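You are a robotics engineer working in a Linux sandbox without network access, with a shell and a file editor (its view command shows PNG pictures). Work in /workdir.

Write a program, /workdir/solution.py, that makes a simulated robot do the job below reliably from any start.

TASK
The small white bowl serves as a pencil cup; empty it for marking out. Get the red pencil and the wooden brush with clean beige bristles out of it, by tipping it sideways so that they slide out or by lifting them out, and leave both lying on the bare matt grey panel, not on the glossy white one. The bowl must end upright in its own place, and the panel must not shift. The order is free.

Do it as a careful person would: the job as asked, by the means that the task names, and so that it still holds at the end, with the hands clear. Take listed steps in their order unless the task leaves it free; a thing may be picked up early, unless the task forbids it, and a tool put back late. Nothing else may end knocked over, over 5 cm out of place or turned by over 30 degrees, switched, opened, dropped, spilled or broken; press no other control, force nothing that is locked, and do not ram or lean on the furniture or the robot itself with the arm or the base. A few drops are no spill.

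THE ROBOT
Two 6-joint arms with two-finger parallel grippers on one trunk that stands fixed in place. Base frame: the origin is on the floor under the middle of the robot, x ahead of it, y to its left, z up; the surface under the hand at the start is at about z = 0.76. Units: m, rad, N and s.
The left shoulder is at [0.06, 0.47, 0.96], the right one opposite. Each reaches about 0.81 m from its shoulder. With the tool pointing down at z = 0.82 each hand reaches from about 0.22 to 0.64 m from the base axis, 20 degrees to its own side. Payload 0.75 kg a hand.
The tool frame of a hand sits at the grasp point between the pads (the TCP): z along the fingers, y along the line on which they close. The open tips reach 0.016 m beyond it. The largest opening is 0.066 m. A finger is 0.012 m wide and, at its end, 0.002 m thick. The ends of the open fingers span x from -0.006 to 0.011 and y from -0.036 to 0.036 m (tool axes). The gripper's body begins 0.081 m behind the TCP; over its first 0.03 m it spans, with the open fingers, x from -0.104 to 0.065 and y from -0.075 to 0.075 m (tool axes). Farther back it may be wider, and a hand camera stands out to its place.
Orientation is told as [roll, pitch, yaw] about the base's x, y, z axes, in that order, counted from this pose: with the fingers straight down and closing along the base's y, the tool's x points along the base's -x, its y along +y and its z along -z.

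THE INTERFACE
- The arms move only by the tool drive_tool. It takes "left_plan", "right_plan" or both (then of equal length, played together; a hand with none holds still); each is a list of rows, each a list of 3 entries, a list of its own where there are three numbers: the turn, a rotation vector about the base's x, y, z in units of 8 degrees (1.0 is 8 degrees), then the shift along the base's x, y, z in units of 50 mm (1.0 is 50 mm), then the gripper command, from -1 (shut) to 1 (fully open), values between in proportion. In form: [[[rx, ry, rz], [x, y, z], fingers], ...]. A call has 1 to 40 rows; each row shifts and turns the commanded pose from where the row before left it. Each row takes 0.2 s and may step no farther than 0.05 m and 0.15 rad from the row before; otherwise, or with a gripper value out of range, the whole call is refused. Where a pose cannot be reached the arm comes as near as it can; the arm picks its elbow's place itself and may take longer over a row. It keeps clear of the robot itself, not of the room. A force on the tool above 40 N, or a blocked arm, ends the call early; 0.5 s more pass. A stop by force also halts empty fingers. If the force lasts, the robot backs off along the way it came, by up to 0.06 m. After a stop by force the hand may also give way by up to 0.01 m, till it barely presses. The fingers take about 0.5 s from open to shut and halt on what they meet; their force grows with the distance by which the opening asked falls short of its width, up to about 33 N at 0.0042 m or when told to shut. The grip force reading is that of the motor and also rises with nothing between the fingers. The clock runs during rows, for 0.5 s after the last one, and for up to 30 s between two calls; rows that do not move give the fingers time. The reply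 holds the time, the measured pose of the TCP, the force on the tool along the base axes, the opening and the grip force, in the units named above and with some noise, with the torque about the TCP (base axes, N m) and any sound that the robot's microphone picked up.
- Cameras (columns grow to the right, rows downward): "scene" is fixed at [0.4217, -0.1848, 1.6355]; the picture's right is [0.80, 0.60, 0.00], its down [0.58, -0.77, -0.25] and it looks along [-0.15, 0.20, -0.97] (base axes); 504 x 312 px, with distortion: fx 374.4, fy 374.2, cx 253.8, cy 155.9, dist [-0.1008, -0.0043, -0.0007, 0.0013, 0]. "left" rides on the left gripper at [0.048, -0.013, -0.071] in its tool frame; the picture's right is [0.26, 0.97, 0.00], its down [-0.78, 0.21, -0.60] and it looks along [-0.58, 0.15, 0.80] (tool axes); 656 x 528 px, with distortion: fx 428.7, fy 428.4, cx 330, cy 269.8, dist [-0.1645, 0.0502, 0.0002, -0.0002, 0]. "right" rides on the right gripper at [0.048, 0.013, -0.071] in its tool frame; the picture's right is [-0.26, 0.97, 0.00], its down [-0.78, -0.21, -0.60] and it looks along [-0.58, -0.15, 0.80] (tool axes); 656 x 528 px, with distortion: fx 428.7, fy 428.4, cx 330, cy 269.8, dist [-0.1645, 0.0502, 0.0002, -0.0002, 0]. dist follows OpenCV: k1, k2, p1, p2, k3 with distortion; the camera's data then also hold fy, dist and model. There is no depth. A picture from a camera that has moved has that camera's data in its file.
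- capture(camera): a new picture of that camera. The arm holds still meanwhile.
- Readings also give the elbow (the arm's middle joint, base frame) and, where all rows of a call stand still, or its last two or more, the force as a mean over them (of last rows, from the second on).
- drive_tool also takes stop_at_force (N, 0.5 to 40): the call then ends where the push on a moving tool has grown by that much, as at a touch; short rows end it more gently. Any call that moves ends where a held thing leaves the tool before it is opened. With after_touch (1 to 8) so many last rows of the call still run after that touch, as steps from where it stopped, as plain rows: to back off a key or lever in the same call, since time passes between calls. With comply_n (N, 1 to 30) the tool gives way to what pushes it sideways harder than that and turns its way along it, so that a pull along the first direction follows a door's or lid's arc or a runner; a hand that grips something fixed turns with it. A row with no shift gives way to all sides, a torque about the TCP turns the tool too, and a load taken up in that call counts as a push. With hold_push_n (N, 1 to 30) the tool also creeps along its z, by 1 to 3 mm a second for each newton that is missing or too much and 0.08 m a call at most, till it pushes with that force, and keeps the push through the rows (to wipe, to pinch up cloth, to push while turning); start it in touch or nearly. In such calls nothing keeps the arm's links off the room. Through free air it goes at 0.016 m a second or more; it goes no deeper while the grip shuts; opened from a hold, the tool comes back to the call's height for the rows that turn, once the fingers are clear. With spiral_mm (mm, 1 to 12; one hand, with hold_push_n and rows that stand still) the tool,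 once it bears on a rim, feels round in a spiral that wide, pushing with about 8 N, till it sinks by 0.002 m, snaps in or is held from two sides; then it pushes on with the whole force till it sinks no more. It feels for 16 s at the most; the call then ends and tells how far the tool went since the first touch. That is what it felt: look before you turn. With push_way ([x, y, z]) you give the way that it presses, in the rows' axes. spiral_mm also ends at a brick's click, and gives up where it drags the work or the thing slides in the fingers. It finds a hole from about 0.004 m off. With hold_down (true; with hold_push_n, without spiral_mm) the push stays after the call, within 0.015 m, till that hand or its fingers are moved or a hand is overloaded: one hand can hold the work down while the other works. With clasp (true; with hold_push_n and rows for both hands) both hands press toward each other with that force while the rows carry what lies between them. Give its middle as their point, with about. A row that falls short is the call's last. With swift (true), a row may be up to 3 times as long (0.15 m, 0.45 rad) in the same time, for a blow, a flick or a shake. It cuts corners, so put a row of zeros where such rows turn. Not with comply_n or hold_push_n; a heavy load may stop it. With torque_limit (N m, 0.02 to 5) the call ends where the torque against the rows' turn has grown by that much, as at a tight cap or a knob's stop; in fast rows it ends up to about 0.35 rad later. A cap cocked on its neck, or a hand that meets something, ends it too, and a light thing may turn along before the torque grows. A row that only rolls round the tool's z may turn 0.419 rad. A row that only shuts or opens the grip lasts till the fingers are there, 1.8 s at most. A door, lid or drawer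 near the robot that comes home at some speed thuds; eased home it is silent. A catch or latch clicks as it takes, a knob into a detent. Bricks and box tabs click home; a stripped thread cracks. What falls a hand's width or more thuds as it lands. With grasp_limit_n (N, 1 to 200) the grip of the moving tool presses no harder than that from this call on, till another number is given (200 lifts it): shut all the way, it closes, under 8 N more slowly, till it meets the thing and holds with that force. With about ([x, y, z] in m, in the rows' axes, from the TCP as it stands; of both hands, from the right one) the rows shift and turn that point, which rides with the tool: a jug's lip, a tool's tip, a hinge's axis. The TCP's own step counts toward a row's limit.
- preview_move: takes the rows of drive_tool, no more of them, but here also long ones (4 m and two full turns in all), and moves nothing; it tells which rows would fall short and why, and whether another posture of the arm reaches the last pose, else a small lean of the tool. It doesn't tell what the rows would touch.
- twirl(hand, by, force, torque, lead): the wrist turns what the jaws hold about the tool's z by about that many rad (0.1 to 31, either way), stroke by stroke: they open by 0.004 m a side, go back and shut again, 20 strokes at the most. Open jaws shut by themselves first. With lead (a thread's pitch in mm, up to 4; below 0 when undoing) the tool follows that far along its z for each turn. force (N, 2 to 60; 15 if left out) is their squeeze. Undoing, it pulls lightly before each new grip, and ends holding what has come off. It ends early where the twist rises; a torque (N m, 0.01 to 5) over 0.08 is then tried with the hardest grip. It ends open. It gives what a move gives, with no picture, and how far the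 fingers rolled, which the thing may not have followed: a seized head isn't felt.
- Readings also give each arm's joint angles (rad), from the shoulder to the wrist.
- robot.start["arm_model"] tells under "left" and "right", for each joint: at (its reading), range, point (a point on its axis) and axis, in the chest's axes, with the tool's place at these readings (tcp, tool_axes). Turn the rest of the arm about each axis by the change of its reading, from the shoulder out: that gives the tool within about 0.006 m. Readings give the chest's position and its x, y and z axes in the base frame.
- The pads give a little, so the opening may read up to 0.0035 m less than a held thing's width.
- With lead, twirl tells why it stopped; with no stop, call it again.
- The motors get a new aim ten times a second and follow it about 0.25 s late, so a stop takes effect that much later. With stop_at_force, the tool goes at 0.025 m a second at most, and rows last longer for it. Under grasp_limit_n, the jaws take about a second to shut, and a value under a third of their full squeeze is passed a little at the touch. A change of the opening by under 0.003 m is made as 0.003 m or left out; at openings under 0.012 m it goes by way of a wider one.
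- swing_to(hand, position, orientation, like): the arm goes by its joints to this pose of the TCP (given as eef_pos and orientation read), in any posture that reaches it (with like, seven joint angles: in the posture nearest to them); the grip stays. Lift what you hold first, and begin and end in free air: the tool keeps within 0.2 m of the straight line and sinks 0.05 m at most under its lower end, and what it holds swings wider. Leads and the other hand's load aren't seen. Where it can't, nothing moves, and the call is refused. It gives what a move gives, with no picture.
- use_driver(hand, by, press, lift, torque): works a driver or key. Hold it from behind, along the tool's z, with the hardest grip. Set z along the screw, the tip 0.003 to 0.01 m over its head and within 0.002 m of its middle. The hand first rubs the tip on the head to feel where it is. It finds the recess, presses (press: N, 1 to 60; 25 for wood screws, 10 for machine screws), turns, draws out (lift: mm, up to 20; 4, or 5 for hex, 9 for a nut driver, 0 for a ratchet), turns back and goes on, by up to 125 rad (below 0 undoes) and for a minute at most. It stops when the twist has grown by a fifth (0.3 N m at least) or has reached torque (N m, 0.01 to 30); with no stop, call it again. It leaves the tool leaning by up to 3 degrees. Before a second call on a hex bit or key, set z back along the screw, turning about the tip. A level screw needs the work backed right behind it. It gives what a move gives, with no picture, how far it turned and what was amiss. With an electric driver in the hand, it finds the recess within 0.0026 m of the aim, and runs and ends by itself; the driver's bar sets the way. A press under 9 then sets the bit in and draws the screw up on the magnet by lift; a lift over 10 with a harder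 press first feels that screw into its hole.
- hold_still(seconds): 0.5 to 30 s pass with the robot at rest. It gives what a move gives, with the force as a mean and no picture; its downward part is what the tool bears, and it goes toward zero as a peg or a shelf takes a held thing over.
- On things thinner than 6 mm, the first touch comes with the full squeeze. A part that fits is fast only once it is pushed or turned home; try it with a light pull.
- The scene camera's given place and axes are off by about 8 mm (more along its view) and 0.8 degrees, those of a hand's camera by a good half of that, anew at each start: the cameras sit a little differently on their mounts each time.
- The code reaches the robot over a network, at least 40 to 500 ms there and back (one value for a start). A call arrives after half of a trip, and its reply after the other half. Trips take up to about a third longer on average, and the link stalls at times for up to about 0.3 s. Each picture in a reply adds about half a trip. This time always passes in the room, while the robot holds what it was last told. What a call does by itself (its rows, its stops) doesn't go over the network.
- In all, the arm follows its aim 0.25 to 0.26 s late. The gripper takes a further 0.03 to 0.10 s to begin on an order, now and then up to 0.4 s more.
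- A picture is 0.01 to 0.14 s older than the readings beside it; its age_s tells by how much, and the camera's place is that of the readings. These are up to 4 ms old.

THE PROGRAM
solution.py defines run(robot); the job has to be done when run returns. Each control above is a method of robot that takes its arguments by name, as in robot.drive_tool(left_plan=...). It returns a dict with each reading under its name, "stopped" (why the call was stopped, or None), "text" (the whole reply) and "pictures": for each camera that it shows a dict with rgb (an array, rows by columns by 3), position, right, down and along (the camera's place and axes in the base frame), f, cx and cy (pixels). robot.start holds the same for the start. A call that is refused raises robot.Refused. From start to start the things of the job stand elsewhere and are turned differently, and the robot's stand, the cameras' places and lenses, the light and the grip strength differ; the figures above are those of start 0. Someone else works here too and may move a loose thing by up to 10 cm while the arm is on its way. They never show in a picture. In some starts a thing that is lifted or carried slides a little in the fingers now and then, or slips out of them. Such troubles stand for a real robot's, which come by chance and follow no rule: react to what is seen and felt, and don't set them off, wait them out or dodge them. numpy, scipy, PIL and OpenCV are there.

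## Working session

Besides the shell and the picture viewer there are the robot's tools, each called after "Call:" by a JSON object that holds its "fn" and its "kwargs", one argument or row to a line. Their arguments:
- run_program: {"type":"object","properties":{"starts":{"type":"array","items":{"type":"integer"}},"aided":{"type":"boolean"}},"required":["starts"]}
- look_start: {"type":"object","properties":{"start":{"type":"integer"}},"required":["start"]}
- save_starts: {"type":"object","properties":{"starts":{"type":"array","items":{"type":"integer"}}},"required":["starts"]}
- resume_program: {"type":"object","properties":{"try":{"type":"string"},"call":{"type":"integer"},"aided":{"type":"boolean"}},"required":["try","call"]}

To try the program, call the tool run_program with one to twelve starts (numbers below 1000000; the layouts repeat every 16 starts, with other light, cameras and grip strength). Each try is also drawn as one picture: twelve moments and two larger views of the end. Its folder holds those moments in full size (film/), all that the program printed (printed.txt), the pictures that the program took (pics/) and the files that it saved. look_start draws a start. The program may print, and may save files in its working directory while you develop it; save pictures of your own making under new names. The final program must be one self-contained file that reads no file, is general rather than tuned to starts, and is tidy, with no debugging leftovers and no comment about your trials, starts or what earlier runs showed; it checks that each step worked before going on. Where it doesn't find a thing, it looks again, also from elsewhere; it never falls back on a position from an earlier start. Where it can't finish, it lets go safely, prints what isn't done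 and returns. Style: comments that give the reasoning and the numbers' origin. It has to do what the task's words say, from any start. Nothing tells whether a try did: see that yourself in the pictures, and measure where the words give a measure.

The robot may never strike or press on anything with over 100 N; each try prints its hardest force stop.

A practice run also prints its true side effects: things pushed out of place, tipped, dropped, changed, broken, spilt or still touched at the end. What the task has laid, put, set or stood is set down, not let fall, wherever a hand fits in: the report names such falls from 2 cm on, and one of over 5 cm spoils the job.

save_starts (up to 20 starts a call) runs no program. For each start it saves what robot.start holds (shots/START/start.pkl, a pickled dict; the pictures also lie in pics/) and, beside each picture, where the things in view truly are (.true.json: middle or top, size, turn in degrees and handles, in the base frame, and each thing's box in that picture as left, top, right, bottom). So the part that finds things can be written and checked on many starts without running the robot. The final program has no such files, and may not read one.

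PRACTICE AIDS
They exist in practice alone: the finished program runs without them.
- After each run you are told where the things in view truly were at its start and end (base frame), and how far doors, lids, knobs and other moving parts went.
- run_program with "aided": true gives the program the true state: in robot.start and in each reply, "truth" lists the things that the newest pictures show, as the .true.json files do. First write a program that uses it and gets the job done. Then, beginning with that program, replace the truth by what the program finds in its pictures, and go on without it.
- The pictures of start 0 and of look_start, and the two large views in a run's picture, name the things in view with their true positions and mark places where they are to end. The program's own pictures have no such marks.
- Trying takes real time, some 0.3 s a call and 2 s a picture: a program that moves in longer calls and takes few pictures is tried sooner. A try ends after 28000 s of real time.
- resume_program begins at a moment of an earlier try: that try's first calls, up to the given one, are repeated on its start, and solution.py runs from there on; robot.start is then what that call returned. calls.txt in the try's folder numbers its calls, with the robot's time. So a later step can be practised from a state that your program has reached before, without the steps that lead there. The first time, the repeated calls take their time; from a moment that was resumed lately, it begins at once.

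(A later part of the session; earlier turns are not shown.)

```bash
cd /workdir && cat src/b_see.py
```

```text
# ---------------------------------------------------------------------------- seeing

class Picture:
    """A picture, the camera's pose, and its colours as log ratios against the blue mat's."""

    def __init__(self, data):
        self.lens = np.array([[data["f"], 0, data["cx"]], [0, data["fy"], data["cy"]], [0, 0, 1.0]])
        self.distortion = np.asarray(data["dist"], float)
        self.place = np.array(data["position"], float)
        self.axes = Rotation.from_matrix(np.array([data["right"], data["down"], data["along"]]).T).as_matrix()
        self.tcp = None  # set for a hand's camera

        # The offset of 6 grey levels keeps the grain of dark pixels out of the ratios.
        logs = np.log(cv2.GaussianBlur(data["rgb"].astype(np.float32), (0, 0), 0.8) + 6)
        red, green, blue = np.moveaxis(logs, -1, 0)
        warm, yellow = red - green, green - blue
        # The mat is the least red of the bright things; its colour stands for light and cast.
        bright = green > np.percentile(green, 90) - 0.7
        smooth = cv2.blur(warm, (7, 7))
        mat = bright & (smooth <= np.percentile(smooth[bright], 25))
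        self.warm, self.yellow, self.light = (a - np.median(a[mat]) for a in (warm, yellow, green))

        # The robot is black, and its parts always reach in from the picture's border.
        dark = (self.light < -0.65) & (self.warm < 0.3) & (self.yellow < 0.3)
        labels, _ = ndimage.label(np.pad(ndimage.binary_opening(dark, border_value=1), 1, constant_values=True))
        self.hidden = labels[1:-1, 1:-1] == labels[0, 0]

    def colour(self, kind):
        """How much each pixel looks like the kind's paint. Sun and shade move warm and yellow
        alike, so differences of the two hold in both. Mat, bowl and panel give up to 0.1, paint 0.35 and up."""
        if kind is PENCIL:
            return self.warm - self.yellow
        return (1.8 * self.yellow - 0.9 * self.warm) * (self.warm < 0.55)  # redder is the orange board

    def greyness(self):
        """1 on grey and white things, 0 on the mat and on coloured or dark ones."""
        return (ramp(self.warm - 0.5 * self.yellow, 0.035, 0.085) * ramp(self.light, -1.2, -0.9)
                * ramp(np.maximum(self.warm, self.yellow), 0.45, 0.35))

    def shifted(self, shift):
        """The same picture, had the camera stood that far off."""
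        picture = copy(self)
        picture.place = self.place + shift
        return picture

    def project(self, points):
        """Pixels of points; those behind or far beside the camera land outside the picture."""
        local = (points - self.place) @ self.axes
        x, y = np.moveaxis(local[..., :2] / np.maximum(local[..., 2:], 1e-6), -1, 0)
        k1, k2, p1, p2 = self.distortion[:4]
        r2 = np.minimum(x * x + y * y, 1.5)
        gain = 1 + k1 * r2 + k2 * r2 * r2
        bent = np.stack([x * gain + 2 * p1 * x * y + p2 * (r2 + 2 * x * x),
                         y * gain + 2 * p2 * x * y + p1 * (r2 + 2 * y * y)], axis=-1)
        return np.where(r2[..., None] < 1.5, bent * np.diag(self.lens)[:2] + self.lens[:2, 2], -99.0)

    def rays(self, pixels):
        """Unit directions in which the pixels look."""
        flat = cv2.undistortPoints(np.asarray(pixels, float).reshape(-1, 1, 2), self.lens, self.distortion)[:, 0]
        return unit(np.c_[flat, np.ones(len(flat))]) @ self.axes.T

    def on_plane(self, pixels, point, normal):
        rays = self.rays(pixels)
        slope = np.minimum(rays @ normal, -0.05)  # rays that miss the plane end far away
        return self.place + rays * (((point - self.place) @ normal) / slope)[:, None]

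    def sample(self, image, points, unseen=np.nan):
        """The image's values at a grid of points, and `unseen` where they are out of sight."""
        pixels = self.project(points).astype(np.float32)
        masked = np.where(self.hidden, np.nan, image).astype(np.float32)
        values = cv2.remap(masked, pixels, None, cv2.INTER_LINEAR, borderValue=np.nan)
        return np.where(np.isnan(values), np.float32(unseen), values)


CELL = 0.002  # of the maps in which things are sought; about a pixel of the scene camera


def grid(z, near=None, reach=0.0):
    """Level grid of points round a place, or over all of the bench that the hands can reach."""
    (x0, y0), (x1, y1) = ((0.10, -0.65), (0.85, 0.65)) if near is None else (near[:2] - reach, near[:2] + reach)
    x, y = np.meshgrid(np.arange(x0, x1, CELL), np.arange(y0, y1, CELL), indexing="ij")
    return np.stack([x, y, np.full_like(x, z)], axis=-1)


def patch_contrast(grey, inside):
    """For each cell of a greyness map: how much greyer it is just inside an outline than just outside.
    `inside` holds the distance inside the outline; the bands leave 3 mm for blur and perspective."""
    inner, outer = (inside > 0.003) & (inside < 0.020), (inside < -0.003) & (inside > -0.012)
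    return cv2.filter2D(grey, -1, (inner / inner.sum() - outer / outer.sum()).astype(np.float32))


def kernel_points(reach):
    steps = np.arange(-round(reach / CELL), round(reach / CELL) + 1) * CELL
    return np.stack(np.meshgrid(steps, steps, [0.0], indexing="ij"), axis=-1)[:, :, 0]


def find_bowl(picture, near=None):
    """The middle of the bowl's rim, or None. The bowl is the only round grey patch of its size."""
    points = grid(RIM_Z, near, 0.12)
    grey = picture.sample(picture.greyness(), points, 0.5)
    score = patch_contrast(grey, BOWL_RADIUS - np.linalg.norm(kernel_points(0.075), axis=-1))
    best = np.unravel_index(score.argmax(), score.shape)
    return points[best] if score[best] > 0.55 else None


def find_panel(picture, near=None):
    """The grey panel, or None. The white panel lies on white paper, so it has no mat round it,
    and the paper is too large to fit the outline on more than two sides."""
    points = grid(PANEL_Z, None if near is None else near.middle, 0.17)
    grey = picture.sample(picture.greyness(), points, 0.5)
    yaws = np.arange(0, 180, 3) if near is None else np.degrees(near.yaw) + np.arange(-12, 13, 3)
    found, highest = None, 0.65 if near is None else 0.25  # a near look may see only a part of it
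    for yaw in np.radians(yaws):
        score = patch_contrast(grey, Panel(np.zeros(3), yaw).margin(kernel_points(0.135)))
        if near is not None:
            # What the picture leaves open stays as it was.
            score -= 2.0 * np.linalg.norm(points - near.middle, axis=-1).astype(np.float32)
        best = np.unravel_index(score.argmax(), score.shape)
        if score[best] > highest:
            found, highest = Panel(points[best], yaw), score[best]
    return found


def panel_edge_rays(picture, panel, reach):
    """Rays to the top face's edge, sought across the expected outline from the inside outward:
    the first sharp change of colour is the edge, whether the mat or the brown side follows."""
    step = 0.5 * np.linalg.norm(panel.middle - picture.place) / picture.lens[0, 0]  # half a pixel
    across = np.arange(-reach, reach, step)
    lines = []
    for axis, sign in product((0, 1), (-1, 1)):
        along = np.arange(0.008 - PANEL_HALF[1 - axis], PANEL_HALF[1 - axis] - 0.008, 0.001)
        pair = np.meshgrid(sign * (PANEL_HALF[axis] + across), along[:len(along) // 4 * 4])
        lines.append(panel.world(np.stack(pair[::1 - 2 * axis], axis=-1)))
    points = np.concatenate(lines)
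    # Four neighbouring lines are averaged against the grain; chroma changes less than light does.
    change = 0.0
    for image, weight in ((picture.warm, 1.0), (picture.yellow, 0.6), (picture.light, 0.25)):
        values = picture.sample(image, points).reshape(-1, 4, len(across)).mean(axis=1)
        change = change + (weight * ndimage.gaussian_filter1d(values, 1.5, axis=1, order=1)) ** 2
    change = np.sqrt(change)
    points = points.reshape(-1, 4, len(across), 3).mean(axis=1)
    rays = []
    for profile, line in zip(change, points):
        if np.isnan(profile).any() or profile.max() < 0.006:
            continue
        peak = np.argmax(profile > max(0.006, 0.35 * profile.max()))
        while peak + 1 < len(profile) and profile[peak + 1] > profile[peak]:
            peak += 1
        rays.append(line[peak] - picture.place)
    return unit(np.reshape(rays, (-1, 3)))


@dataclass(frozen=True)
class Sighting:
    """A long patch of paint in a picture: its centre line's two ends, laid on an assumed plane."""
    picture: Picture
    ends: np.ndarray
    whole: tuple  # for each end: is it the paint's own end, and not cut off by a finger or the border
    width: float

    def reversed(self):
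        return replace(self, ends=self.ends[::-1], whole=self.whole[::-1])

    @property
    def length(self):
        return np.linalg.norm(self.ends[1] - self.ends[0])

    @property
    def axis(self):
        return unit(self.ends[1] - self.ends[0])


def sightings(picture, kind, point, normal):
    """All patches with the kind's colour and about its width, measured on the given plane."""
    colour = np.where(picture.hidden, 0, picture.colour(kind))
    cut = ndimage.binary_dilation(picture.hidden, iterations=4, border_value=1)
    labels, _ = ndimage.label(colour > 0.17, np.ones((3, 3)))
    found = []
    for label, box in enumerate(ndimage.find_objects(labels), 1):
        patch = labels[box] == label
        if patch.sum() < 30:
            continue
        # The outline lies where the colour has fallen to half; this also sheds reflections.
        parts, _ = ndimage.label(patch & (colour[box] > 0.5 * np.percentile(colour[box][patch], 85)), np.ones((3, 3)))
        rows, columns = np.nonzero(parts == np.bincount(parts[parts > 0]).argmax())
        rows, columns = rows + box[0].start, columns + box[1].start
        if len(rows) >= 30:
            points = picture.on_plane(np.c_[columns, rows], point, normal)
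            found.append(centre_line(picture, points, cut[rows, columns], normal))
    widest = max(kind.widths[1])
    return [s for s in found if s and 0.3 * widest < s.width < 1.3 * widest + 0.004]


def centre_line(picture, points, cut, normal):
    """Fits a line through the middles of a patch's slices. It leaves out those that are cut off,
    and those that bulge because something of the same colour lies behind."""
    origin, count = np.median(points, axis=0), 20
    core = points[np.linalg.norm(points - origin, axis=1) < 0.05]
    if len(core) < 20:
        return None
    axis = np.linalg.svd(core - core.mean(axis=0), full_matrices=False)[2][0]
    side = np.cross(normal, axis)
    along, across = (points - origin) @ axis, (points - origin) @ side
    slices = ((along - along.min()) / (np.ptp(along) + 1e-9) * count).astype(int) == np.arange(count)[:, None]
    slices = slices[slices.any(axis=1)]
    if not 0.03 < np.ptp(along) < 0.25 or len(slices) < 8:
        return None
    bounds = np.array([np.percentile(across[s], (1, 99)) for s in slices])
    places, middles, widths = np.array([along[s].mean() for s in slices]), bounds.mean(axis=1), np.ptp(bounds, axis=1)
    pixel = np.linalg.norm(origin - picture.place) / picture.lens[0, 0]
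    sound = ~(slices & cut).any(axis=1) & (widths < 1.3 * np.median(widths) + 2 * pixel)
    used = np.flatnonzero(sound[1:-1]) + 1
    if len(used) < 5:
        return None
    line = np.array([0.0, np.median(middles[used])])
    for _ in range(4):
        errors = np.abs(np.polyval(line, places) - middles)
        line = np.polyfit(places[used], middles[used], 1, w=1 / (errors[used] + np.median(errors[used]) + 1e-5))
    sound &= errors < 0.002 + 1.5 * pixel
    limits = np.array([along.min(), along.max()])
    ends = origin + np.outer(limits, axis) + np.outer(np.polyval(line, limits), side)
    return Sighting(picture, ends, (sound[:2].all(), sound[-2:].all()), np.median(widths[used]))


def end_mark(sighting, kind):
    """How clearly a second patch of the colour follows beyond a metal ferrule at the sighting's end:
    the pencil's eraser, or beige bristles. Slats and the brush that is white with glue have none."""
    beyond = np.arange(0.003, 0.045 if kind is BRUSH else 0.025, 0.001)
    points = sighting.ends[1] + np.outer(beyond, sighting.axis)
    colour = sighting.picture.sample(sighting.picture.colour(kind), points[None], 0.0)[0]
    return np.minimum(colour - 0.09, colour - np.minimum.accumulate(colour)).max()


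def find_stick(picture, kind, bowl, panel):
    """A first estimate of the pencil or the brush anywhere in a picture, or None. In the bowl and on
    the panel there is nothing like them but each other. Elsewhere red blotches on the slats and the
    white panel's brown side look alike, so there a stick must show in full length and width, with its mark."""
    found = []
    for z in (RIM_Z, PANEL_Z):
        for sighting in sightings(picture, kind, z * UP, UP):
            in_bowl = np.linalg.norm((np.linspace(*sighting.ends, 9) - bowl)[:, :2], axis=1).min() < BOWL_RADIUS - 0.01
            share = sighting.length / np.ptp(kind.paint)
            marks = [end_mark(each, kind) for each in (sighting.reversed(), sighting)]
            # The scene camera blurs the eraser, but the blotches as well.
            marked = max(marks) > 0.09 or (kind is PENCIL and picture.tcp is None)
            in_full = share > 0.7 and all(sighting.whole) and sighting.width > 0.5 * max(kind.widths[1]) and marked
            on_panel = panel.margin(sighting.ends.mean(axis=0)) > 0
            if in_bowl != (z == RIM_Z) or not 0.45 < share < 1.25 or not (in_bowl or on_panel or in_full):
                continue
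            # Order the ends toward the blunt one; where no mark shows, that is the outer one.
            remote = np.linalg.norm(sighting.ends - (bowl if in_bowl else panel.middle), axis=1)
            order = remote if max(marks) < 0.06 else marks if kind is PENCIL else marks[::-1]
            ends = sighting.ends[np.argsort(order)]
            stick = stick_through(kind, ends)
            if in_bowl:
                # With one end in the bowl it leans on the rim, rising by 0.35 of its length.
                inside = np.linalg.norm((stick.line(2) - bowl)[:, :2], axis=1) < BOWL_RADIUS
                raised = 0.35 * share * (int(inside[0]) - int(inside[1])) * np.array(kind.paint)
                rays = ends - picture.place
                stick = stick_through(kind, ends + rays * (raised / rays[:, 2])[:, None])
            found.append((abs(share - 1) - (in_bowl or on_panel), stick))
    return min(found, key=lambda pair: pair[0])[1] if found else None


def stick_through(kind, ends):
    axis = unit(ends[1] - ends[0])
    return Stick(kind, ends.mean(axis=0) - np.mean(kind.paint) * axis, axis)


def sight_stick(picture, guess):
    """The sighting that goes with an estimate, ordered toward the blunt end, or None."""
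    kind, frame = guess.kind, axes_along(guess.axis)
    found = []
    for sighting in sightings(picture, kind, guess.middle, -frame[:, 2]):
        sighting = sighting if sighting.axis @ guess.axis > 0 else sighting.reversed()
        along, across, _ = (sighting.ends.mean(axis=0) - guess.at(np.mean(kind.paint))) @ frame
        # The scene camera and the arm's readings together are off by up to 35 mm.
        if abs(across) < 0.04 and abs(along) < 0.06 and sighting.axis @ guess.axis > 0.9:
            found.append(sighting)
    return max(found, key=lambda s: s.length, default=None)
```

```bash
cd /workdir && cat src/c_arm.py
```

```text
# ---------------------------------------------------------------------------- moving

JOINTS = [0, 1, 3, 4, 5, 6]  # the third of the seven readings is a fixed joint
# A joint rests off its command by its sag under the arm's weight, and trails it by its friction
# in the way that it last turned. At the shoulder a reversal makes 0.045 rad, or 2 cm at the hand.
SAG = np.array([0.0, 0.0275, 0.006, 0.001, 0.001, -0.001])
FRICTION = np.array([0.0025, 0.0225, 0.007, 0.003, 0.003, 0.005])


class Arm:
    """One arm with its gripper and camera.

    Poses given to and taken from it are true ones as far as is known: `error` holds the shift and
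    the turn about the TCP by which the hand lies off its readings, as found from the panel.
    """

    def __init__(self, robot, side):
        self.robot, self.side = robot, side
        start = robot.start
        model, chest = start["arm_model"][side], np.array(start["chest position"])
        self.zero = np.array(model["at"])[JOINTS]
        self.limits = np.array(model["range"])[JOINTS]
        self.pivots = np.array(model["point"])[JOINTS] + chest
        self.hinges = unit(np.array(model["axis"])[JOINTS])
        self.zero_tcp = np.array(model["tcp"]) + chest
        self.zero_axes = Rotation.from_matrix(np.array(model["tool_axes"]).T).as_matrix()
        self.shoulder, elbow, wrist = self.pivots[[1, 2, 4]]
        self.links = np.linalg.norm([elbow - self.shoulder, wrist - elbow, self.zero_tcp - wrist], axis=1)
        # The elbow stays bent by 0.45 rad: a straighter arm no longer follows small steps.
        self.span = self.links[:2].sum() * np.cos(0.45 / 2)

        self.error, self.levelled = np.zeros(6), False
        self.opening = FULL_OPENING
        self.read(start)
        self.command = self.read_tcp, self.read_axes
        self.in_step = False  # is the robot's own command known exactly?
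        self.sag, self.way = SAG, np.ones(6)

        camera = Picture(start["pictures"][side])
        self.mount = (camera.place - self.read_tcp) @ self.read_axes
        self.mount_axes = self.read_axes.T @ camera.axes
        self.mount_shift = np.zeros(3)
        self.finger_mask = camera.hidden

    def read(self, reply):
        self.joints = np.array(reply[self.side + "_joint angles"])[JOINTS]
        self.read_tcp = np.array(reply[self.side + "_eef_pos"])
        self.read_axes = Rotation.from_euler("xyz", reply[self.side + "_orientation"]).as_matrix() @ FINGERS_DOWN
        self.grip_width = reply[self.side + "_grip_width"]
        self.lift = reply[self.side + "_force"][2]

    @property
    def tcp(self):
        return self.read_tcp + self.error[:3]

    @property
    def axes(self):
        return turn(self.error[3:]) @ self.read_axes

    @property
    def holding(self):
        """Shut fingers read 4 mm or more on the pencil, and next to nothing when empty."""
        return self.opening == 0 and self.grip_width > 0.0025

    @property
    def bears(self):
        """Whether the fingertips press on something. Friction alone reads up to 7 N upward on the way down."""
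        return self.lift > 7.2

    def forward(self, joints):
        """TCP, tool axes and Jacobian at these joint angles."""
        rotation, shift, hinges, pivots = np.eye(3), np.zeros(3), [], []
        for hinge, pivot, angle in zip(self.hinges, self.pivots, joints - self.zero):
            hinges.append(rotation @ hinge)
            pivots.append(rotation @ pivot + shift)
            step = turn(hinge * angle)
            rotation, shift = rotation @ step, shift + rotation @ (pivot - step @ pivot)
        tcp = rotation @ self.zero_tcp + shift
        return tcp, rotation @ self.zero_axes, np.hstack([np.cross(hinges, tcp - pivots), hinges]).T

    def inverse(self, tcp, axes, joints):
        """Joint angles for a pose, in the posture of the given ones."""
        for _ in range(60):
            at, turned, jacobian = self.forward(joints)
            miss = np.r_[tcp - at, turn_vector(axes @ turned.T)]
            if np.abs(miss).max() < 2e-5:
                return joints
            step = np.linalg.solve(jacobian.T @ jacobian + 1e-5 * np.eye(6), jacobian.T @ miss)
            joints = np.clip(joints + step / max(1.0, np.abs(step).max() / 0.2), *self.limits.T)
        raise Setback(f"the {self.side} arm cannot reach {np.round(tcp, 2)}")

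    def as_read(self, tcp, axes):
        return tcp - self.error[:3], turn(-self.error[3:]) @ axes

    def wrist(self, tcp, axes):
        """The wrist's place, from the shoulder, for one pose or many."""
        tcp, axes = self.as_read(tcp, axes)
        return tcp - self.links[2] * axes[..., 2] - self.shoulder

    def twist(self, tcp, axes):
        """Splits a pose's turn into the fingers' lean from the vertical and the roll about them,
        counted from the arm's own direction, as the last joint counts it."""
        wrist = self.wrist(tcp, axes)
        x, z = axes[..., 0], axes[..., 2]
        upright_x = x - (z - UP) * (-x[..., 2:] / (1 - z[..., 2:]))
        roll = wrap(np.arctan2(-upright_x[..., 1], -upright_x[..., 0]) - np.arctan2(wrist[..., 1], wrist[..., 0]))
        return z[..., :2], roll

    def reaches(self, tcp, axes, spare=0.0):
        """Whether the arm takes these poses well: not stretched, folded or near a singular wrist."""
        wrist = self.wrist(tcp, axes)
        distance = np.linalg.norm(wrist, axis=-1)
        slope = np.arcsin(wrist[..., 2] / distance) - np.arccos(np.minimum(distance / self.links[:2].sum(), 1))
        forearm = unit(wrist * [1, 1, 0]) * np.cos(slope)[..., None] + UP * np.sin(slope)[..., None]
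        bend = (forearm * axes[..., 2]).sum(axis=-1)
        return ((0.27 < distance) & (distance < self.span - spare) & (-0.4 < bend) & (bend < 0.88)
                & (np.abs(self.twist(tcp, axes)[1]) < 2.6))

    def within_reach(self, tcp, axes):
        """The TCP, drawn level toward the shoulder as far as the arm's length demands."""
        wrist = self.wrist(tcp, axes)
        excess = np.linalg.norm(wrist[:2]) - np.sqrt(max(self.span ** 2 - wrist[2] ** 2, 0.0))
        return tcp - max(excess, 0.0) * unit(wrist * [1, 1, 0])

    def path(self, start, goal, pace):
        """Poses along a straight line. The hand turns the way round that its last joint allows."""
        (lean0, roll0), (lean1, roll1) = self.twist(*start), self.twist(*goal)
        yaw0, yaw1 = (roll + np.arctan2(*self.wrist(*pose)[1::-1]) for roll, pose in ((roll0, start), (roll1, goal)))
        angle = abs(yaw1 - yaw0) + np.linalg.norm(lean1 - lean0)
        count = int(max(np.linalg.norm(goal[0] - start[0]) / pace, angle / (5 * pace))) + 1
        for share in np.arange(1, count + 1) / count:
            lean = lean0 + share * (lean1 - lean0)
            tilt = turn(np.array([lean[1], -lean[0], 0.0]) / np.sinc(np.arcsin(np.linalg.norm(lean)) / np.pi))
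            yaw = yaw0 + share * (yaw1 - yaw0)
            yield start[0] + share * (goal[0] - start[0]), tilt @ turn(yaw * UP) @ FINGERS_DOWN

    def move(self, *poses, pace=0.022, fine=False):
        """Goes through the poses, by `pace` per row, with each joint's sag and friction added to the
        command. A fine move is a short one, for which the sag just measured still holds."""
        rows, joints, before = [], self.joints, self.joints
        sag, way, command = self.sag if fine else SAG, self.way, self.command
        for start, goal in zip(((self.tcp, self.axes),) + poses, poses):
            for pose in self.path(start, goal, pace):
                stations = [joints, self.inverse(*self.as_read(*pose), joints)]
                joints = stations[1]
                turning = np.abs(joints - before) > 0.003  # less is within the encoders' steps
                shoulder, way = way[1], np.where(turning, np.sign(joints - before), way)
                before = np.where(turning, joints, before)
                # The shoulder takes up its slack in a row of its own, or the other joints would run ahead.
                for station in stations[int(way[1] == shoulder):]:
                    aim = self.forward(station - sag + way * FRICTION)[:2]
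                    rows += self.rows(command, aim)
                    command = aim
        self.drive(rows + 2 * fine * self.rows(command, command))
        self.command, self.way, self.sag = command, way, sag + self.joints - joints

    def approach(self, tcp, axes, direction, stops, feel=False):
        """Comes down to a pose along a direction, halting at these distances before it. Each leg makes
        up for what the last one left over. The shoulder does not reverse, as that would spoil it;
        the hand rather leans a trifle: a degree counts as a millimetre.
        With `feel` it ends early if the fingertips meet a top, instead of pressing on it."""
        weights = np.array([1.0, 1.0, 1.0, 0.06, 0.06, 0.06])
        for distance in stops:
            goal, goal_axes = self.as_read(tcp - distance * direction, axes)
            joints = self.joints
            for _ in range(3):
                at, turned, jacobian = self.forward(joints)
                miss = np.r_[goal - at, turn_vector(goal_axes @ turned.T)] + jacobian @ (joints - self.joints)
                joints = self.joints + lsq_linear(np.vstack([jacobian * weights[:, None], 0.005 * np.eye(6)]),
                                                  np.r_[miss * weights, np.zeros(6)], ([-1, 0, -1, -1, -1, -1], 1)).x
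            at, turned, _ = self.forward(joints)
            self.move((at + self.error[:3], turn(self.error[3:]) @ turned), pace=0.008, fine=True)
            if feel and distance < stops[0] and self.bears:
                note("felt", distance, (goal - self.read_tcp) @ direction, self.lift)
                break

    def rows(self, start, goal):
        rotation, shift = turn_vector(goal[1] @ start[1].T), goal[0] - start[0]
        count = int(max(np.linalg.norm(rotation) / 0.145, np.linalg.norm(shift) / 0.048)) + 1
        return [[(rotation / count / np.radians(8)).tolist(), (shift / count / 0.05).tolist(),
                 2 * self.opening / FULL_OPENING - 1]] * count

    def drive(self, rows):
        for first in range(0, len(rows), 40):
            reply = self.robot.drive_tool(**{self.side + "_plan": rows[first:first + 40]})
            self.read(reply)
            if reply["stopped"]:
                # A stop leaves the command about where the hand is.
                self.command, self.in_step = (self.read_tcp, self.read_axes), False
                self.sag = self.way * FRICTION
                raise Setback(f"the {self.side} arm stopped: {reply['stopped']}")

    def grip(self, opening):
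        self.opening = opening
        self.drive(self.rows(self.command, self.command))

    def park(self):
        """Ahead of its own shoulder and high up, the hand is clear of the work and of the scene camera's
        view. Rows only add to a command that is not told; a swing to the same place makes it known."""
        place = self.shoulder + [0.25, 0.0, 0.04]
        if np.linalg.norm(self.read_tcp - place) > 0.04 or self.opening < FULL_OPENING:
            self.opening = FULL_OPENING
            self.move((place + self.error[:3], turn(self.error[3:]) @ FINGERS_DOWN), pace=0.03)
        if not self.in_step:
            reply = self.robot.swing_to(hand=self.side, position=place.tolist(), orientation=[0.0, 0.0, 0.0],
                                        like=np.insert(self.joints, 2, 0.0).tolist())
            self.read(reply)
            self.command, self.in_step = (place, FINGERS_DOWN), not reply["stopped"]

    def rise(self, height):
        if self.tcp[2] < height:
            self.move((self.within_reach(np.r_[self.tcp[:2], height], self.axes), self.axes))

    def sink_and_open(self):
        """Lets go of a thing without a plan: straight down, till it touches or is just over the panel's height.
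        Friction alone changes the force reading by 15 N or more as the arm sets off, hence the high stop."""
        low = np.r_[self.command[0][:2], PANEL_Z + TIP_REACH + 0.015], self.command[1]
        reply = self.robot.drive_tool(**{self.side + "_plan": self.rows(self.command, low)}, stop_at_force=25)
        self.read(reply)
        self.command, self.in_step = (self.read_tcp, self.read_axes), False
        self.grip(self.grip_width + 0.01)

    def look(self):
        """A picture from the wide open hand, with the best estimate of the camera's true pose."""
        picture = Picture(self.robot.capture(camera=self.side)["pictures"][self.side])
        self.read_axes = picture.axes @ self.mount_axes.T
        self.read_tcp = picture.place - self.read_axes @ self.mount
        # Only the fingers are dark in every picture; shadows and dark things behind them drop out.
        self.finger_mask = self.finger_mask & picture.hidden
        picture.hidden &= ndimage.binary_dilation(self.finger_mask, iterations=8)
        self.align_camera(picture)
        picture.tcp = self.tcp
        picture.place = self.tcp + self.axes @ (self.mount + self.mount_shift)
        picture.axes = self.axes @ self.mount_axes
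        return picture

    def align_camera(self, picture):
        """The camera sits up to a centimetre off its given place. The two fingertips' corners are
        known points of the hand, so their pixels tell by how much."""
        corners = np.array([[TIP_HALF_WIDTH, side * FULL_OPENING / 2, TIP_REACH] for side in (-1, 1)])

        def pixels(points, shift=0.0):
            return picture.project(self.read_tcp + (points - shift) @ self.read_axes.T)

        rows, columns = np.nonzero(ndimage.binary_opening(self.finger_mask, iterations=2))
        dark, seen = np.c_[columns, rows], []
        for corner in corners:
            expected = pixels(corner)
            outward = unit(pixels(corner + [0.001, -0.001 * np.sign(corner[1]), 0.0]) - expected)
            near = dark[np.linalg.norm(dark - expected, axis=1) < 90]
            if len(near) < 100:
                return
            seen.append(near[np.argsort(near @ outward)[-3:]].mean(axis=0) + 1.5 * outward)
        fit = least_squares(lambda shift: (pixels(corners, shift) - seen).ravel(), np.zeros(3), x_scale=0.01)
        if np.abs(fit.fun).max() < 5 and np.linalg.norm(fit.x) < 0.025:
            self.mount_shift = fit.x


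# ---------------------------------------------------------------------------- measuring

def shifted_rays(picture, rays, error):
    """A hand camera's place and rays if the hand lay off by `error` (shift, turn about the TCP)."""
    rotation = turn(error[3:])
    return picture.tcp + error[:3] + rotation @ (picture.place - picture.tcp), rays @ rotation.T


def measure_panel(arm, picture, guess):
    """Fits the panel to its edges in a hand's picture, or returns None. As the panel is level and its
    size known, the edges also tell the hand's true height and lean, which go into arm.error."""
    found = find_panel(picture, guess)
    if found is None:
        return None
    # The unknowns' likely sizes: the panel's shift and yaw, then the hand's height and lean.
    # Readings are off by millimetres and degrees at first, and then drift a little with posture.
    sizes = np.r_[0.01, 0.01, 0.06, [0.002, 0.012, 0.012] if arm.levelled else [0.006, 0.06, 0.06]]

    def unpack(x):
        return Panel(found.middle + [x[0], x[1], 0.0], found.yaw + x[2]), np.r_[0.0, 0.0, x[3:], 0.0]

    def misses(x, rays):
        panel, error = unpack(x)
        place, rays = shifted_rays(picture, rays, error)
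        ranges = (PANEL_Z - place[2]) / rays[:, 2]
        return panel.margin(place + rays * ranges[:, None]) / ranges * picture.lens[0, 0]

    x, rays = np.zeros(6), panel_edge_rays(picture, found, 0.014)
    if len(rays) < 20:
        return None
    for pixels in (10.0, 3.0, 1.0):
        # Edge points far off the outline (a thing lying across it, a shadow) lose their weight.
        x = least_squares(lambda x: np.r_[0.7 * np.arcsinh(misses(x, rays) / pixels), x / sizes], x, x_scale=0.01).x
    if (np.abs(misses(x, rays)) < 2).sum() < max(20, 0.5 * len(rays)):
        return None
    panel, error = unpack(x)
    arm.error[2] += error[2]
    arm.error[3:] = turn_vector(turn(error[3:]) @ turn(arm.error[3:]))
    return panel


def measure_stick(seen, guess):
    """Fits a stick to its sightings from several places of one hand. Depth comes from the parallax
    and from the paint's known length. The result holds for the hand as it stood at the last one.
    Returns the stick and the misfit, which is large if it has moved between the pictures."""
    kind, pictures = guess.kind, [sighting.picture for sighting in seen]
    yaw, rise = np.arctan2(guess.axis[1], guess.axis[0]), np.arcsin(guess.axis[2])
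    rays = [unit(sighting.ends - sighting.picture.place) for sighting in seen]
    # The unknowns count in their likely sizes: the stick's shift, yaw and rise, the arm's yaw, and the
    # drift of the hand's error up to the next picture. That error of some 0.05 rad turns with the hand.
    sizes = [[0.03, 0.03, 0.02, 0.2, 0.3, 0.05]]
    for this, then in zip(pictures, pictures[1:]):
        way, angle = np.linalg.norm(then.tcp - this.tcp), np.linalg.norm(turn_vector(this.axes.T @ then.axes))
        sizes.append(np.repeat([0.0003 + 0.008 * way + 0.005 * angle, 0.001 + 0.03 * way + 0.03 * angle], 3))

    def unpack(x):
        (*shift, swing, tilt, arm_yaw), *drifts = x.reshape(-1, 6) * sizes
        errors = np.cumsum([np.zeros(6)] + drifts[::-1], axis=0)[::-1]
        errors[:, :3] += np.cross(arm_yaw * UP, [picture.tcp - pictures[-1].tcp for picture in pictures])
        return Stick(kind, guess.middle + shift, heading(yaw + swing, rise + tilt)), errors

    def misses(x):
        (stick, errors), result = unpack(x), [x]
        for sighting, pair, error in zip(seen, rays, errors):
            place, pair = shifted_rays(sighting.picture, pair, error)
            gap = place - stick.middle
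            for ray, whole, paint, outward in zip(pair, sighting.whole, kind.paint, (-1, 1)):
                cosine = ray @ stick.axis
                sine = np.sqrt(1 - cosine ** 2)
                beyond = (gap @ stick.axis - cosine * (gap @ ray)) / sine - paint * sine
                # Seen aslant, the paint's far end shows by its upper edge, and the handle's butt by its lower.
                edge = 1.0 if outward * cosine > 0 else -0.5 if kind is BRUSH and outward > 0 else 0.0
                beyond -= 0.5 * kind.thickness * cosine * edge
                # The centre line is seen to 0.4 mm; an end to 2 mm, but now and then it is far off.
                beside = gap @ np.cross(ray, stick.axis) / sine
                result.append([beside / 0.0004, whole * 1.5 * np.arcsinh(beyond / 0.002)])
        return np.concatenate(result)

    fit = least_squares(misses, np.zeros(6 * len(seen)))
    # A shift along its length shows only in the last picture's two ends, so here these count in full.
    last_ends = np.abs(np.sinh(fit.fun[[-3, -1]] / 1.5))
    return unpack(fit.x)[0], max(np.sqrt(2 * fit.cost), *last_ends)
```

```bash
cd /workdir && cat src/d_plan.py; cat dev/build.sh dev/fbuild.sh dev/final.sh; ls dev; ls runs | tail -30
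```

```text
# ---------------------------------------------------------------------------- planning

BITE = 0.0085     # the stick's axis lies this far above the fingertips: a sure hold, and little to fall
PLAY = 0.005      # between each finger and the stick, on the way in and out
FLAT_LEAN = 0.15  # costs 1 on a flat top: a finger that leans so has one corner 2 mm above the other
CLEAR_Z = 0.865   # a TCP this high clears all things; the tallest is a stick that leans on the rim (0.845)


@dataclass(frozen=True)
class Bench:
    """What is known of the things; sticks maps each kind that was found to its place."""
    picture: Picture
    panel: Panel
    bowl: np.ndarray
    sticks: dict

    def floor(self, point):
        return PANEL_Z if self.panel.margin(point) > -0.005 else TABLE_Z

    def others(self, kind):
        return [stick for stick in self.sticks.values() if stick.kind is not kind]

    def aligned(self, panel):
        """The same bench as a camera has it that sees the panel there."""
        shift = panel.middle - self.panel.middle
        sticks = {kind: stick.shifted(shift) for kind, stick in self.sticks.items()}
        return Bench(self.picture.shifted(shift), panel, self.bowl + shift, sticks)


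@dataclass(frozen=True)
class Hold:
    """How a hand holds a stick: the stick in the tool's axes."""
    arm: Arm
    stick: Stick

    @property
    def place(self):
        """Where along the stick the fingertips are."""
        return ((TIP_REACH - BITE) * UP - self.stick.middle) @ self.stick.axis

    @property
    def opening(self):
        return self.stick.kind.width(self.place + np.array([-1, 1]) * TIP_HALF_WIDTH).max() + 2 * PLAY

    @property
    def swing(self):
        """If the stick slides in the fingers, its longer part swings down: that part's length, and the angle to
        allow for. This grows with the weight's lever, from 35 degrees at the middle to plumb at 4 cm off it."""
        return self.stick.kind.length / 2 + abs(self.place), min(0.6 + (self.place / 0.04) ** 2, np.pi / 2)

    def pose(self, middle, axis):
        """The hand's pose that has the stick at this place; for one place or many."""
        own = self.stick.axis
        side = np.array([0.0, np.sign(own[0]), 0.0])
        axes = axes_along(axis) @ np.array([own, side, np.cross(own, side)])
        return middle - axes @ self.stick.middle, axes

    def placed(self, tcp, axes):
        """Where the stick is with the hand in this pose."""
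        return Stick(self.stick.kind, tcp + axes @ self.stick.middle, axes @ self.stick.axis)


def gripper_points(opening):
    """Points on the fingers, which taper to their tips, and on the underside of the gripper's body."""
    fingers = [(x * (TIP_HALF_WIDTH + 0.15 * d), side * (opening / 2 + outer * (0.002 + 0.41 * d)), TIP_REACH - d)
               for d in (0, 0.004, 0.008, 0.013, 0.02, 0.03, 0.045, 0.06)
               for x, side, outer in product((-1, 0, 1), (-1, 1), (0, 1))]
    body = [(x, y, -0.078) for x in np.linspace(-0.104, 0.065, 9) for y in np.linspace(-0.075, 0.075, 7)
            if abs(x) < 0.045 or abs(y) < 0.03]
    return np.array(fingers), np.array(body)


def bowl_distance(points, bowl):
    wall = np.array([np.interp(np.linspace(0, 4, 41), range(5), part) for part in BOWL_WALL]).T
    section = np.stack([np.linalg.norm((points - bowl)[..., :2], axis=-1), points[..., 2] - TABLE_Z], axis=-1)
    return cKDTree(wall).query(section)[0] - 0.003  # the wall's half thickness


def stick_distance(points, stick):
    place = np.clip((points - stick.middle) @ stick.axis, -stick.kind.length / 2, stick.kind.length / 2)
    return np.linalg.norm(points - stick.at(place), axis=-1) - stick.kind.width(place) / 2


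def clearance(hold, tcp, axes, bench, opening=None, wedging=False):
    """The room that the hand has to spare in a pose; negative if it is too tight. When it is
    wedging, a finger may push the other stick aside, which just gives way, but never the bowl."""
    fingers, body = (tcp + points @ axes.T for points in gripper_points(opening or hold.opening))
    room = [bowl_distance(fingers, bench.bowl).min() - 0.004, bowl_distance(body, bench.bowl).min() - 0.012,
            body[:, 2].min() - PANEL_Z - 0.02]
    for other in bench.others(hold.stick.kind):
        room += [stick_distance(body, other).min() - 0.012] + [stick_distance(fingers, other).min()] * (not wedging)
    return min(room)


def gap_beside(hold, tcp, axes, other):
    """The gap between the two sticks where a finger passes, and the side (the tool's y) that it is on."""
    places = np.linspace(-0.5, 0.5, 60) * other.kind.length
    x, y, z = ((other.at(places) - tcp) @ axes).T
    gaps = np.abs(y) - other.kind.width(places) / 2 - (hold.opening / 2 - PLAY)
    gaps[(np.abs(x) > TIP_HALF_WIDTH + 0.008) | (z > TIP_REACH + other.kind.thickness)] = np.inf
    return gaps.min(), np.sign(y[gaps.argmin()])


def lies_under(stick, other):
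    apart = other.line(50)[:, None] - stick.line(50)
    return ((np.linalg.norm(apart[..., :2], axis=-1) < 0.008) & (apart[..., 2] > 0.004)).any()


def strain(arm, tcp, axes):
    """A cost for working in these poses: the hand had better be upright and untwisted, the arm not stretched."""
    lean = np.arccos(np.minimum(-axes[..., 2, 2], 1.0))
    stretch = ramp(np.linalg.norm(arm.wrist(tcp, axes), axis=-1), arm.span - 0.03, arm.span)
    raised = tcp + UP * np.maximum(CLEAR_Z - tcp[..., 2:], 0.03)
    usable = arm.reaches(tcp, axes) & arm.reaches(raised, axes) & (lean < 0.66)
    return np.where(usable, (lean / 0.6) ** 2 + 0.4 * stretch + 0.06 * arm.twist(tcp, axes)[1] ** 2, np.inf)


def lies_flat(stick):
    return stick.middle[2] < PANEL_Z + 0.015 and abs(stick.axis[2]) < 0.15


def lies_on(stick, panel):
    """Wholly on the panel, to within the 3 mm that a survey can tell."""
    return lies_flat(stick) and panel.margin(stick.line()).min() > -0.003


def grasps(arm, stick, bench):
    """All ways in which the arm can take the stick, each with its cost."""
    kind, flat, others = stick.kind, lies_flat(stick), bench.others(stick.kind)
    covered = any(lies_under(stick, other) for other in others)  # lifting it would fling the other off
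    bite = kind.thickness / 2 + 0.0015 if flat else BITE  # the tips just bear on the top under it
    for place, way, lean in product(np.arange(-0.060, 0.066, 0.005), (-1, 1), np.radians(np.arange(-35, 36, 5))):
        axis = np.array([way * np.cos(lean), 0.0, -way * np.sin(lean)])
        hold = Hold(arm, Stick(kind, (TIP_REACH - bite) * UP - place * axis, axis))
        tcp, axes = hold.pose(stick.middle, stick.axis)
        # Held far from its middle, a stick swings down as soon as it slides in the fingers.
        cost = strain(arm, tcp, axes) + (place / 0.018) ** 2 + (lean / (FLAT_LEAN if flat else 0.8)) ** 2
        if not np.isfinite(cost) or (flat and abs(lean) > 0.36):
            continue
        # Where the paint ends the brush's flat ferrule begins, which would roll it onto its edge.
        cost += 5.0 * ramp(place, kind.paint[0] + 0.015, kind.paint[0])
        # At the panel's edge a single fingertip would bear on it, and drag it along as it shuts.
        cost += 3.0 * (flat and abs(bench.panel.margin(stick.at(place))) < hold.opening / 2 + 0.008)
        gap, side = min((gap_beside(hold, tcp, axes, other) for other in others), default=(np.inf, 0))
        # Where the two lie close, as after a slip, the fingertip aims at the middle of the gap.
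        aside = side * np.clip(PLAY + 0.001 - gap / 2, 0, PLAY - 0.001)
        hold = replace(hold, stick=hold.stick.shifted([0.0, aside, 0.0]))
        room = clearance(hold, *hold.pose(stick.middle, stick.axis), bench, wedging=True)
        if room > 0 and gap > -0.005:
            yield float(cost + 2.0 * ramp(room, 0.005, 0.0) + 5.0 * ramp(gap, 0.011, -0.005) + 4.0 * covered), hold


def panel_spots(kind, bench, arm):
    """Places (middles, axes, costs) where the stick lies wholly on the panel and there is room for
    both. A slant of some 25 degrees leaves the most margin, as they are nearly as long as the panel."""
    panel = bench.panel
    across, along, slant, way = np.array(list(product(
        np.arange(-0.048, 0.049, 0.004), (-0.008, 0.0, 0.008), np.radians(np.arange(-40, 41, 5)), (0, np.pi)))).T
    middles = panel.world(np.c_[across, along]) + UP * kind.thickness / 2
    yaws = panel.yaw + np.pi / 2 + slant + way
    axes = heading(yaws, 0 * yaws).T
    lines = middles[:, None] + axes[:, None] * (np.linspace(-0.5, 0.5, 9) * kind.length)[:, None]
    margin = panel.margin(lines).min(axis=1) - 0.004  # less the half width of its ends
    others = bench.others(kind)
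    gaps, costs = [stick_distance(lines, other).min(axis=1) - kind.width(0.08) / 2 for other in others], 0.0
    if not any(lies_on(other, panel) for other in others):
        # The other one is still to come, and can take the mirrored place; 0.014 is the two half widths.
        gaps.append(2 * np.abs(np.cross(middles - panel.middle, axes)[:, 2]) - 0.014)
        # The first takes the far side if it can, which leaves the easier side to the second.
        costs = 0.8 * ((middles - panel.middle) @ (arm.shoulder - panel.middle) > 0)
    gap = np.min(gaps, axis=0)
    costs = costs + 2.0 * ramp(margin, 0.012, 0.0) + 1.5 * ramp(gap, 0.030, 0.012)
    usable = (margin > 0.001) & (gap > 0.014)
    return middles[usable], axes[usable], costs[usable]


def mat_spots(kind, bench, taker):
    """Places on the bare mat, well away from all that the survey showed, from which the taking
    arm can pick the stick up again."""
    picture, points = bench.picture, grid(TABLE_Z)
    mat = (picture.greyness() < 0.5) & (np.maximum(picture.warm, picture.yellow) < 0.2) & (picture.light > -0.65)
    bare = ndimage.binary_closing(picture.sample(mat, points, 0.0) > 0.5, iterations=2)
    bare &= bench.panel.margin(points) < 0
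    bare &= np.linalg.norm((points - bench.bowl)[..., :2], axis=-1) > BOWL_RADIUS
    free = ndimage.distance_transform_edt(bare) * CELL
    x, y, yaws = np.array(list(product(
        np.arange(0.24, 0.62, 0.015), np.arange(-0.30, 0.31, 0.015), np.radians(np.arange(0, 360, 15))))).T
    middles, axes = np.c_[x, y, 0 * x + TABLE_Z + kind.thickness / 2], heading(yaws, 0 * yaws).T
    lines = middles[:, None] + axes[:, None] * (np.linspace(-0.5, 0.5, 7) * kind.length)[:, None]
    cells = np.moveaxis((lines - points[0, 0])[..., :2] / CELL, -1, 0)
    room = ndimage.map_coordinates(free, cells, order=0).min(axis=1)
    # The survey may be off by 25 mm against the hand.
    usable = room > 0.032
    middles, axes, costs = middles[usable], axes[usable], 2.0 * ramp(room[usable], 0.06, 0.03)
    tcps = middles + 0.015 * unit(middles - taker.shoulder)  # with some reach to spare
    takes = [strain(taker, tcps, axes_along(way * axes) @ turn([0, lean, 0])) + (lean / FLAT_LEAN) ** 2
             for way, lean in product((-1, 1), (-0.25, -0.12, 0.0))]
    costs = costs + np.min(takes, axis=0)
    best = np.argsort(costs)[:min(1500, np.isfinite(costs).sum())]
    return middles[best], axes[best], costs[best]


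def best_spot(hold, spots, bench):
    """The cost of the best of the spots for a stick held this way, and the stick as it would lie."""
    middles, axes, costs = spots
    if len(costs):
        tcps, turns = hold.pose(middles, axes)
        costs = costs + strain(hold.arm, tcps, turns)
        for i in np.argsort(costs)[:25]:
            if np.isfinite(costs[i]) and clearance(hold, tcps[i], turns[i], bench) > 0:
                return costs[i], Stick(hold.stick.kind, middles[i], axes[i])
    return np.inf, None


@dataclass(frozen=True)
class Plan:
    cost: float
    hold: Hold
    spot: Stick
    final: bool  # on the panel, rather than on the mat for the other hand


def repeats(hold, failed):
    """A cost for a hold that is like those that have failed, so that the next try goes another way."""
    alike = [other.stick for other in failed if other.arm is hold.arm and other.stick.kind is hold.stick.kind]
    return sum(0.6 + 0.9 * (np.linalg.norm(other.line(2) - hold.stick.line(2)) < 0.025) for other in alike)


def plan_move(stick, bench, arm, arms, failed):
    """The best way to bring a stick to the panel with this arm, or None. Neither arm reaches both the
    bowl and the panel everywhere; then one lays it on the mat, and the other, if nearer, goes on."""
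    options = [(cost + repeats(hold, failed), hold) for cost, hold in grasps(arm, stick, bench)]
    options.sort(key=lambda option: option[0])
    taker = next(other for other in arms if other is not arm)
    mine, theirs = (np.linalg.norm(bench.panel.middle - each.shoulder) for each in (arm, taker))
    best = Plan(np.inf, None, None, False)
    for final, extra in ((True, 0.0), (False, 2.5)):
        if not options or options[0][0] + extra >= best.cost or (not final and mine < theirs):
            break
        spots = panel_spots(stick.kind, bench, arm) if final else mat_spots(stick.kind, bench, taker)
        for cost, hold in options:
            if cost + extra >= best.cost:
                break
            spot_cost, spot = best_spot(hold, spots, bench)
            if cost + extra + spot_cost < best.cost:
                best = Plan(cost + extra + spot_cost, hold, spot, final)
    return best if best.hold else None


#!/bin/bash
cd /workdir
cat src/a_head.py src/b_see.py src/c_arm.py src/d_plan.py src/e_job.py dev/spy.py > solution.py
python -m py_compile solution.py
#!/bin/bash
cd /workdir; dev/build.sh; sed "s/@MODES@/$1/; s/@SEED@/${2:-0}/" dev/fault.py >> solution.py; python -m py_compile solution.py
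#!/bin/bash
cd /workdir
cat src/a_head.py src/b_see.py src/c_arm.py src/d_plan.py src/e_job.py | grep -v -E '^\s*note\(' > solution.py
python -m py_compile solution.py
an1.py
an2.py
an3.py
an4.py
an5.py
an6.py
an7.py
an8.py
an9.py
arm0.py
build.sh
cand_v3.py
endcheck.py
ev.py
exp1.py
exp2.py
fault.py
fbuild.sh
final.sh
final_v1.py
final_v2.py
final_v3.py
final_v4.py
forces.py
heldview.py
kin0.py
mont.py
nt.sh
probe.py
replay.py
replay2.py
seq.py
slides.py
spy.py
t_col.py
t_cover.py
t_dbg.py
t_ease.py
t_expo.py
t_false.py
t_fit.py
t_gain.py
t_marks.py
t_mask.py
t_neck.py
t_over.py
t_pan.py
t_plan.py
t_plan2.py
t_rel.py
t_s12.py
t_scene.py
t_share.py
t_sight.py
t_size.py
t_track.py
t_view.py
touch.py
touch2.py
touch3.py
034_start143
034_start69
034_start999999
035_start100
035_start117
035_start143
035_start16
036_start117
036_start133
037_start150
037_start151
037_start152
037_start153
037_start154
037_start155
037_start156
037_start157
037_start158
037_start159
037_start160
037_start161
038_start152
038_start156
040_start132
040_start149
040_start159
041_start132
041_start149
041_start159
041_start160
```

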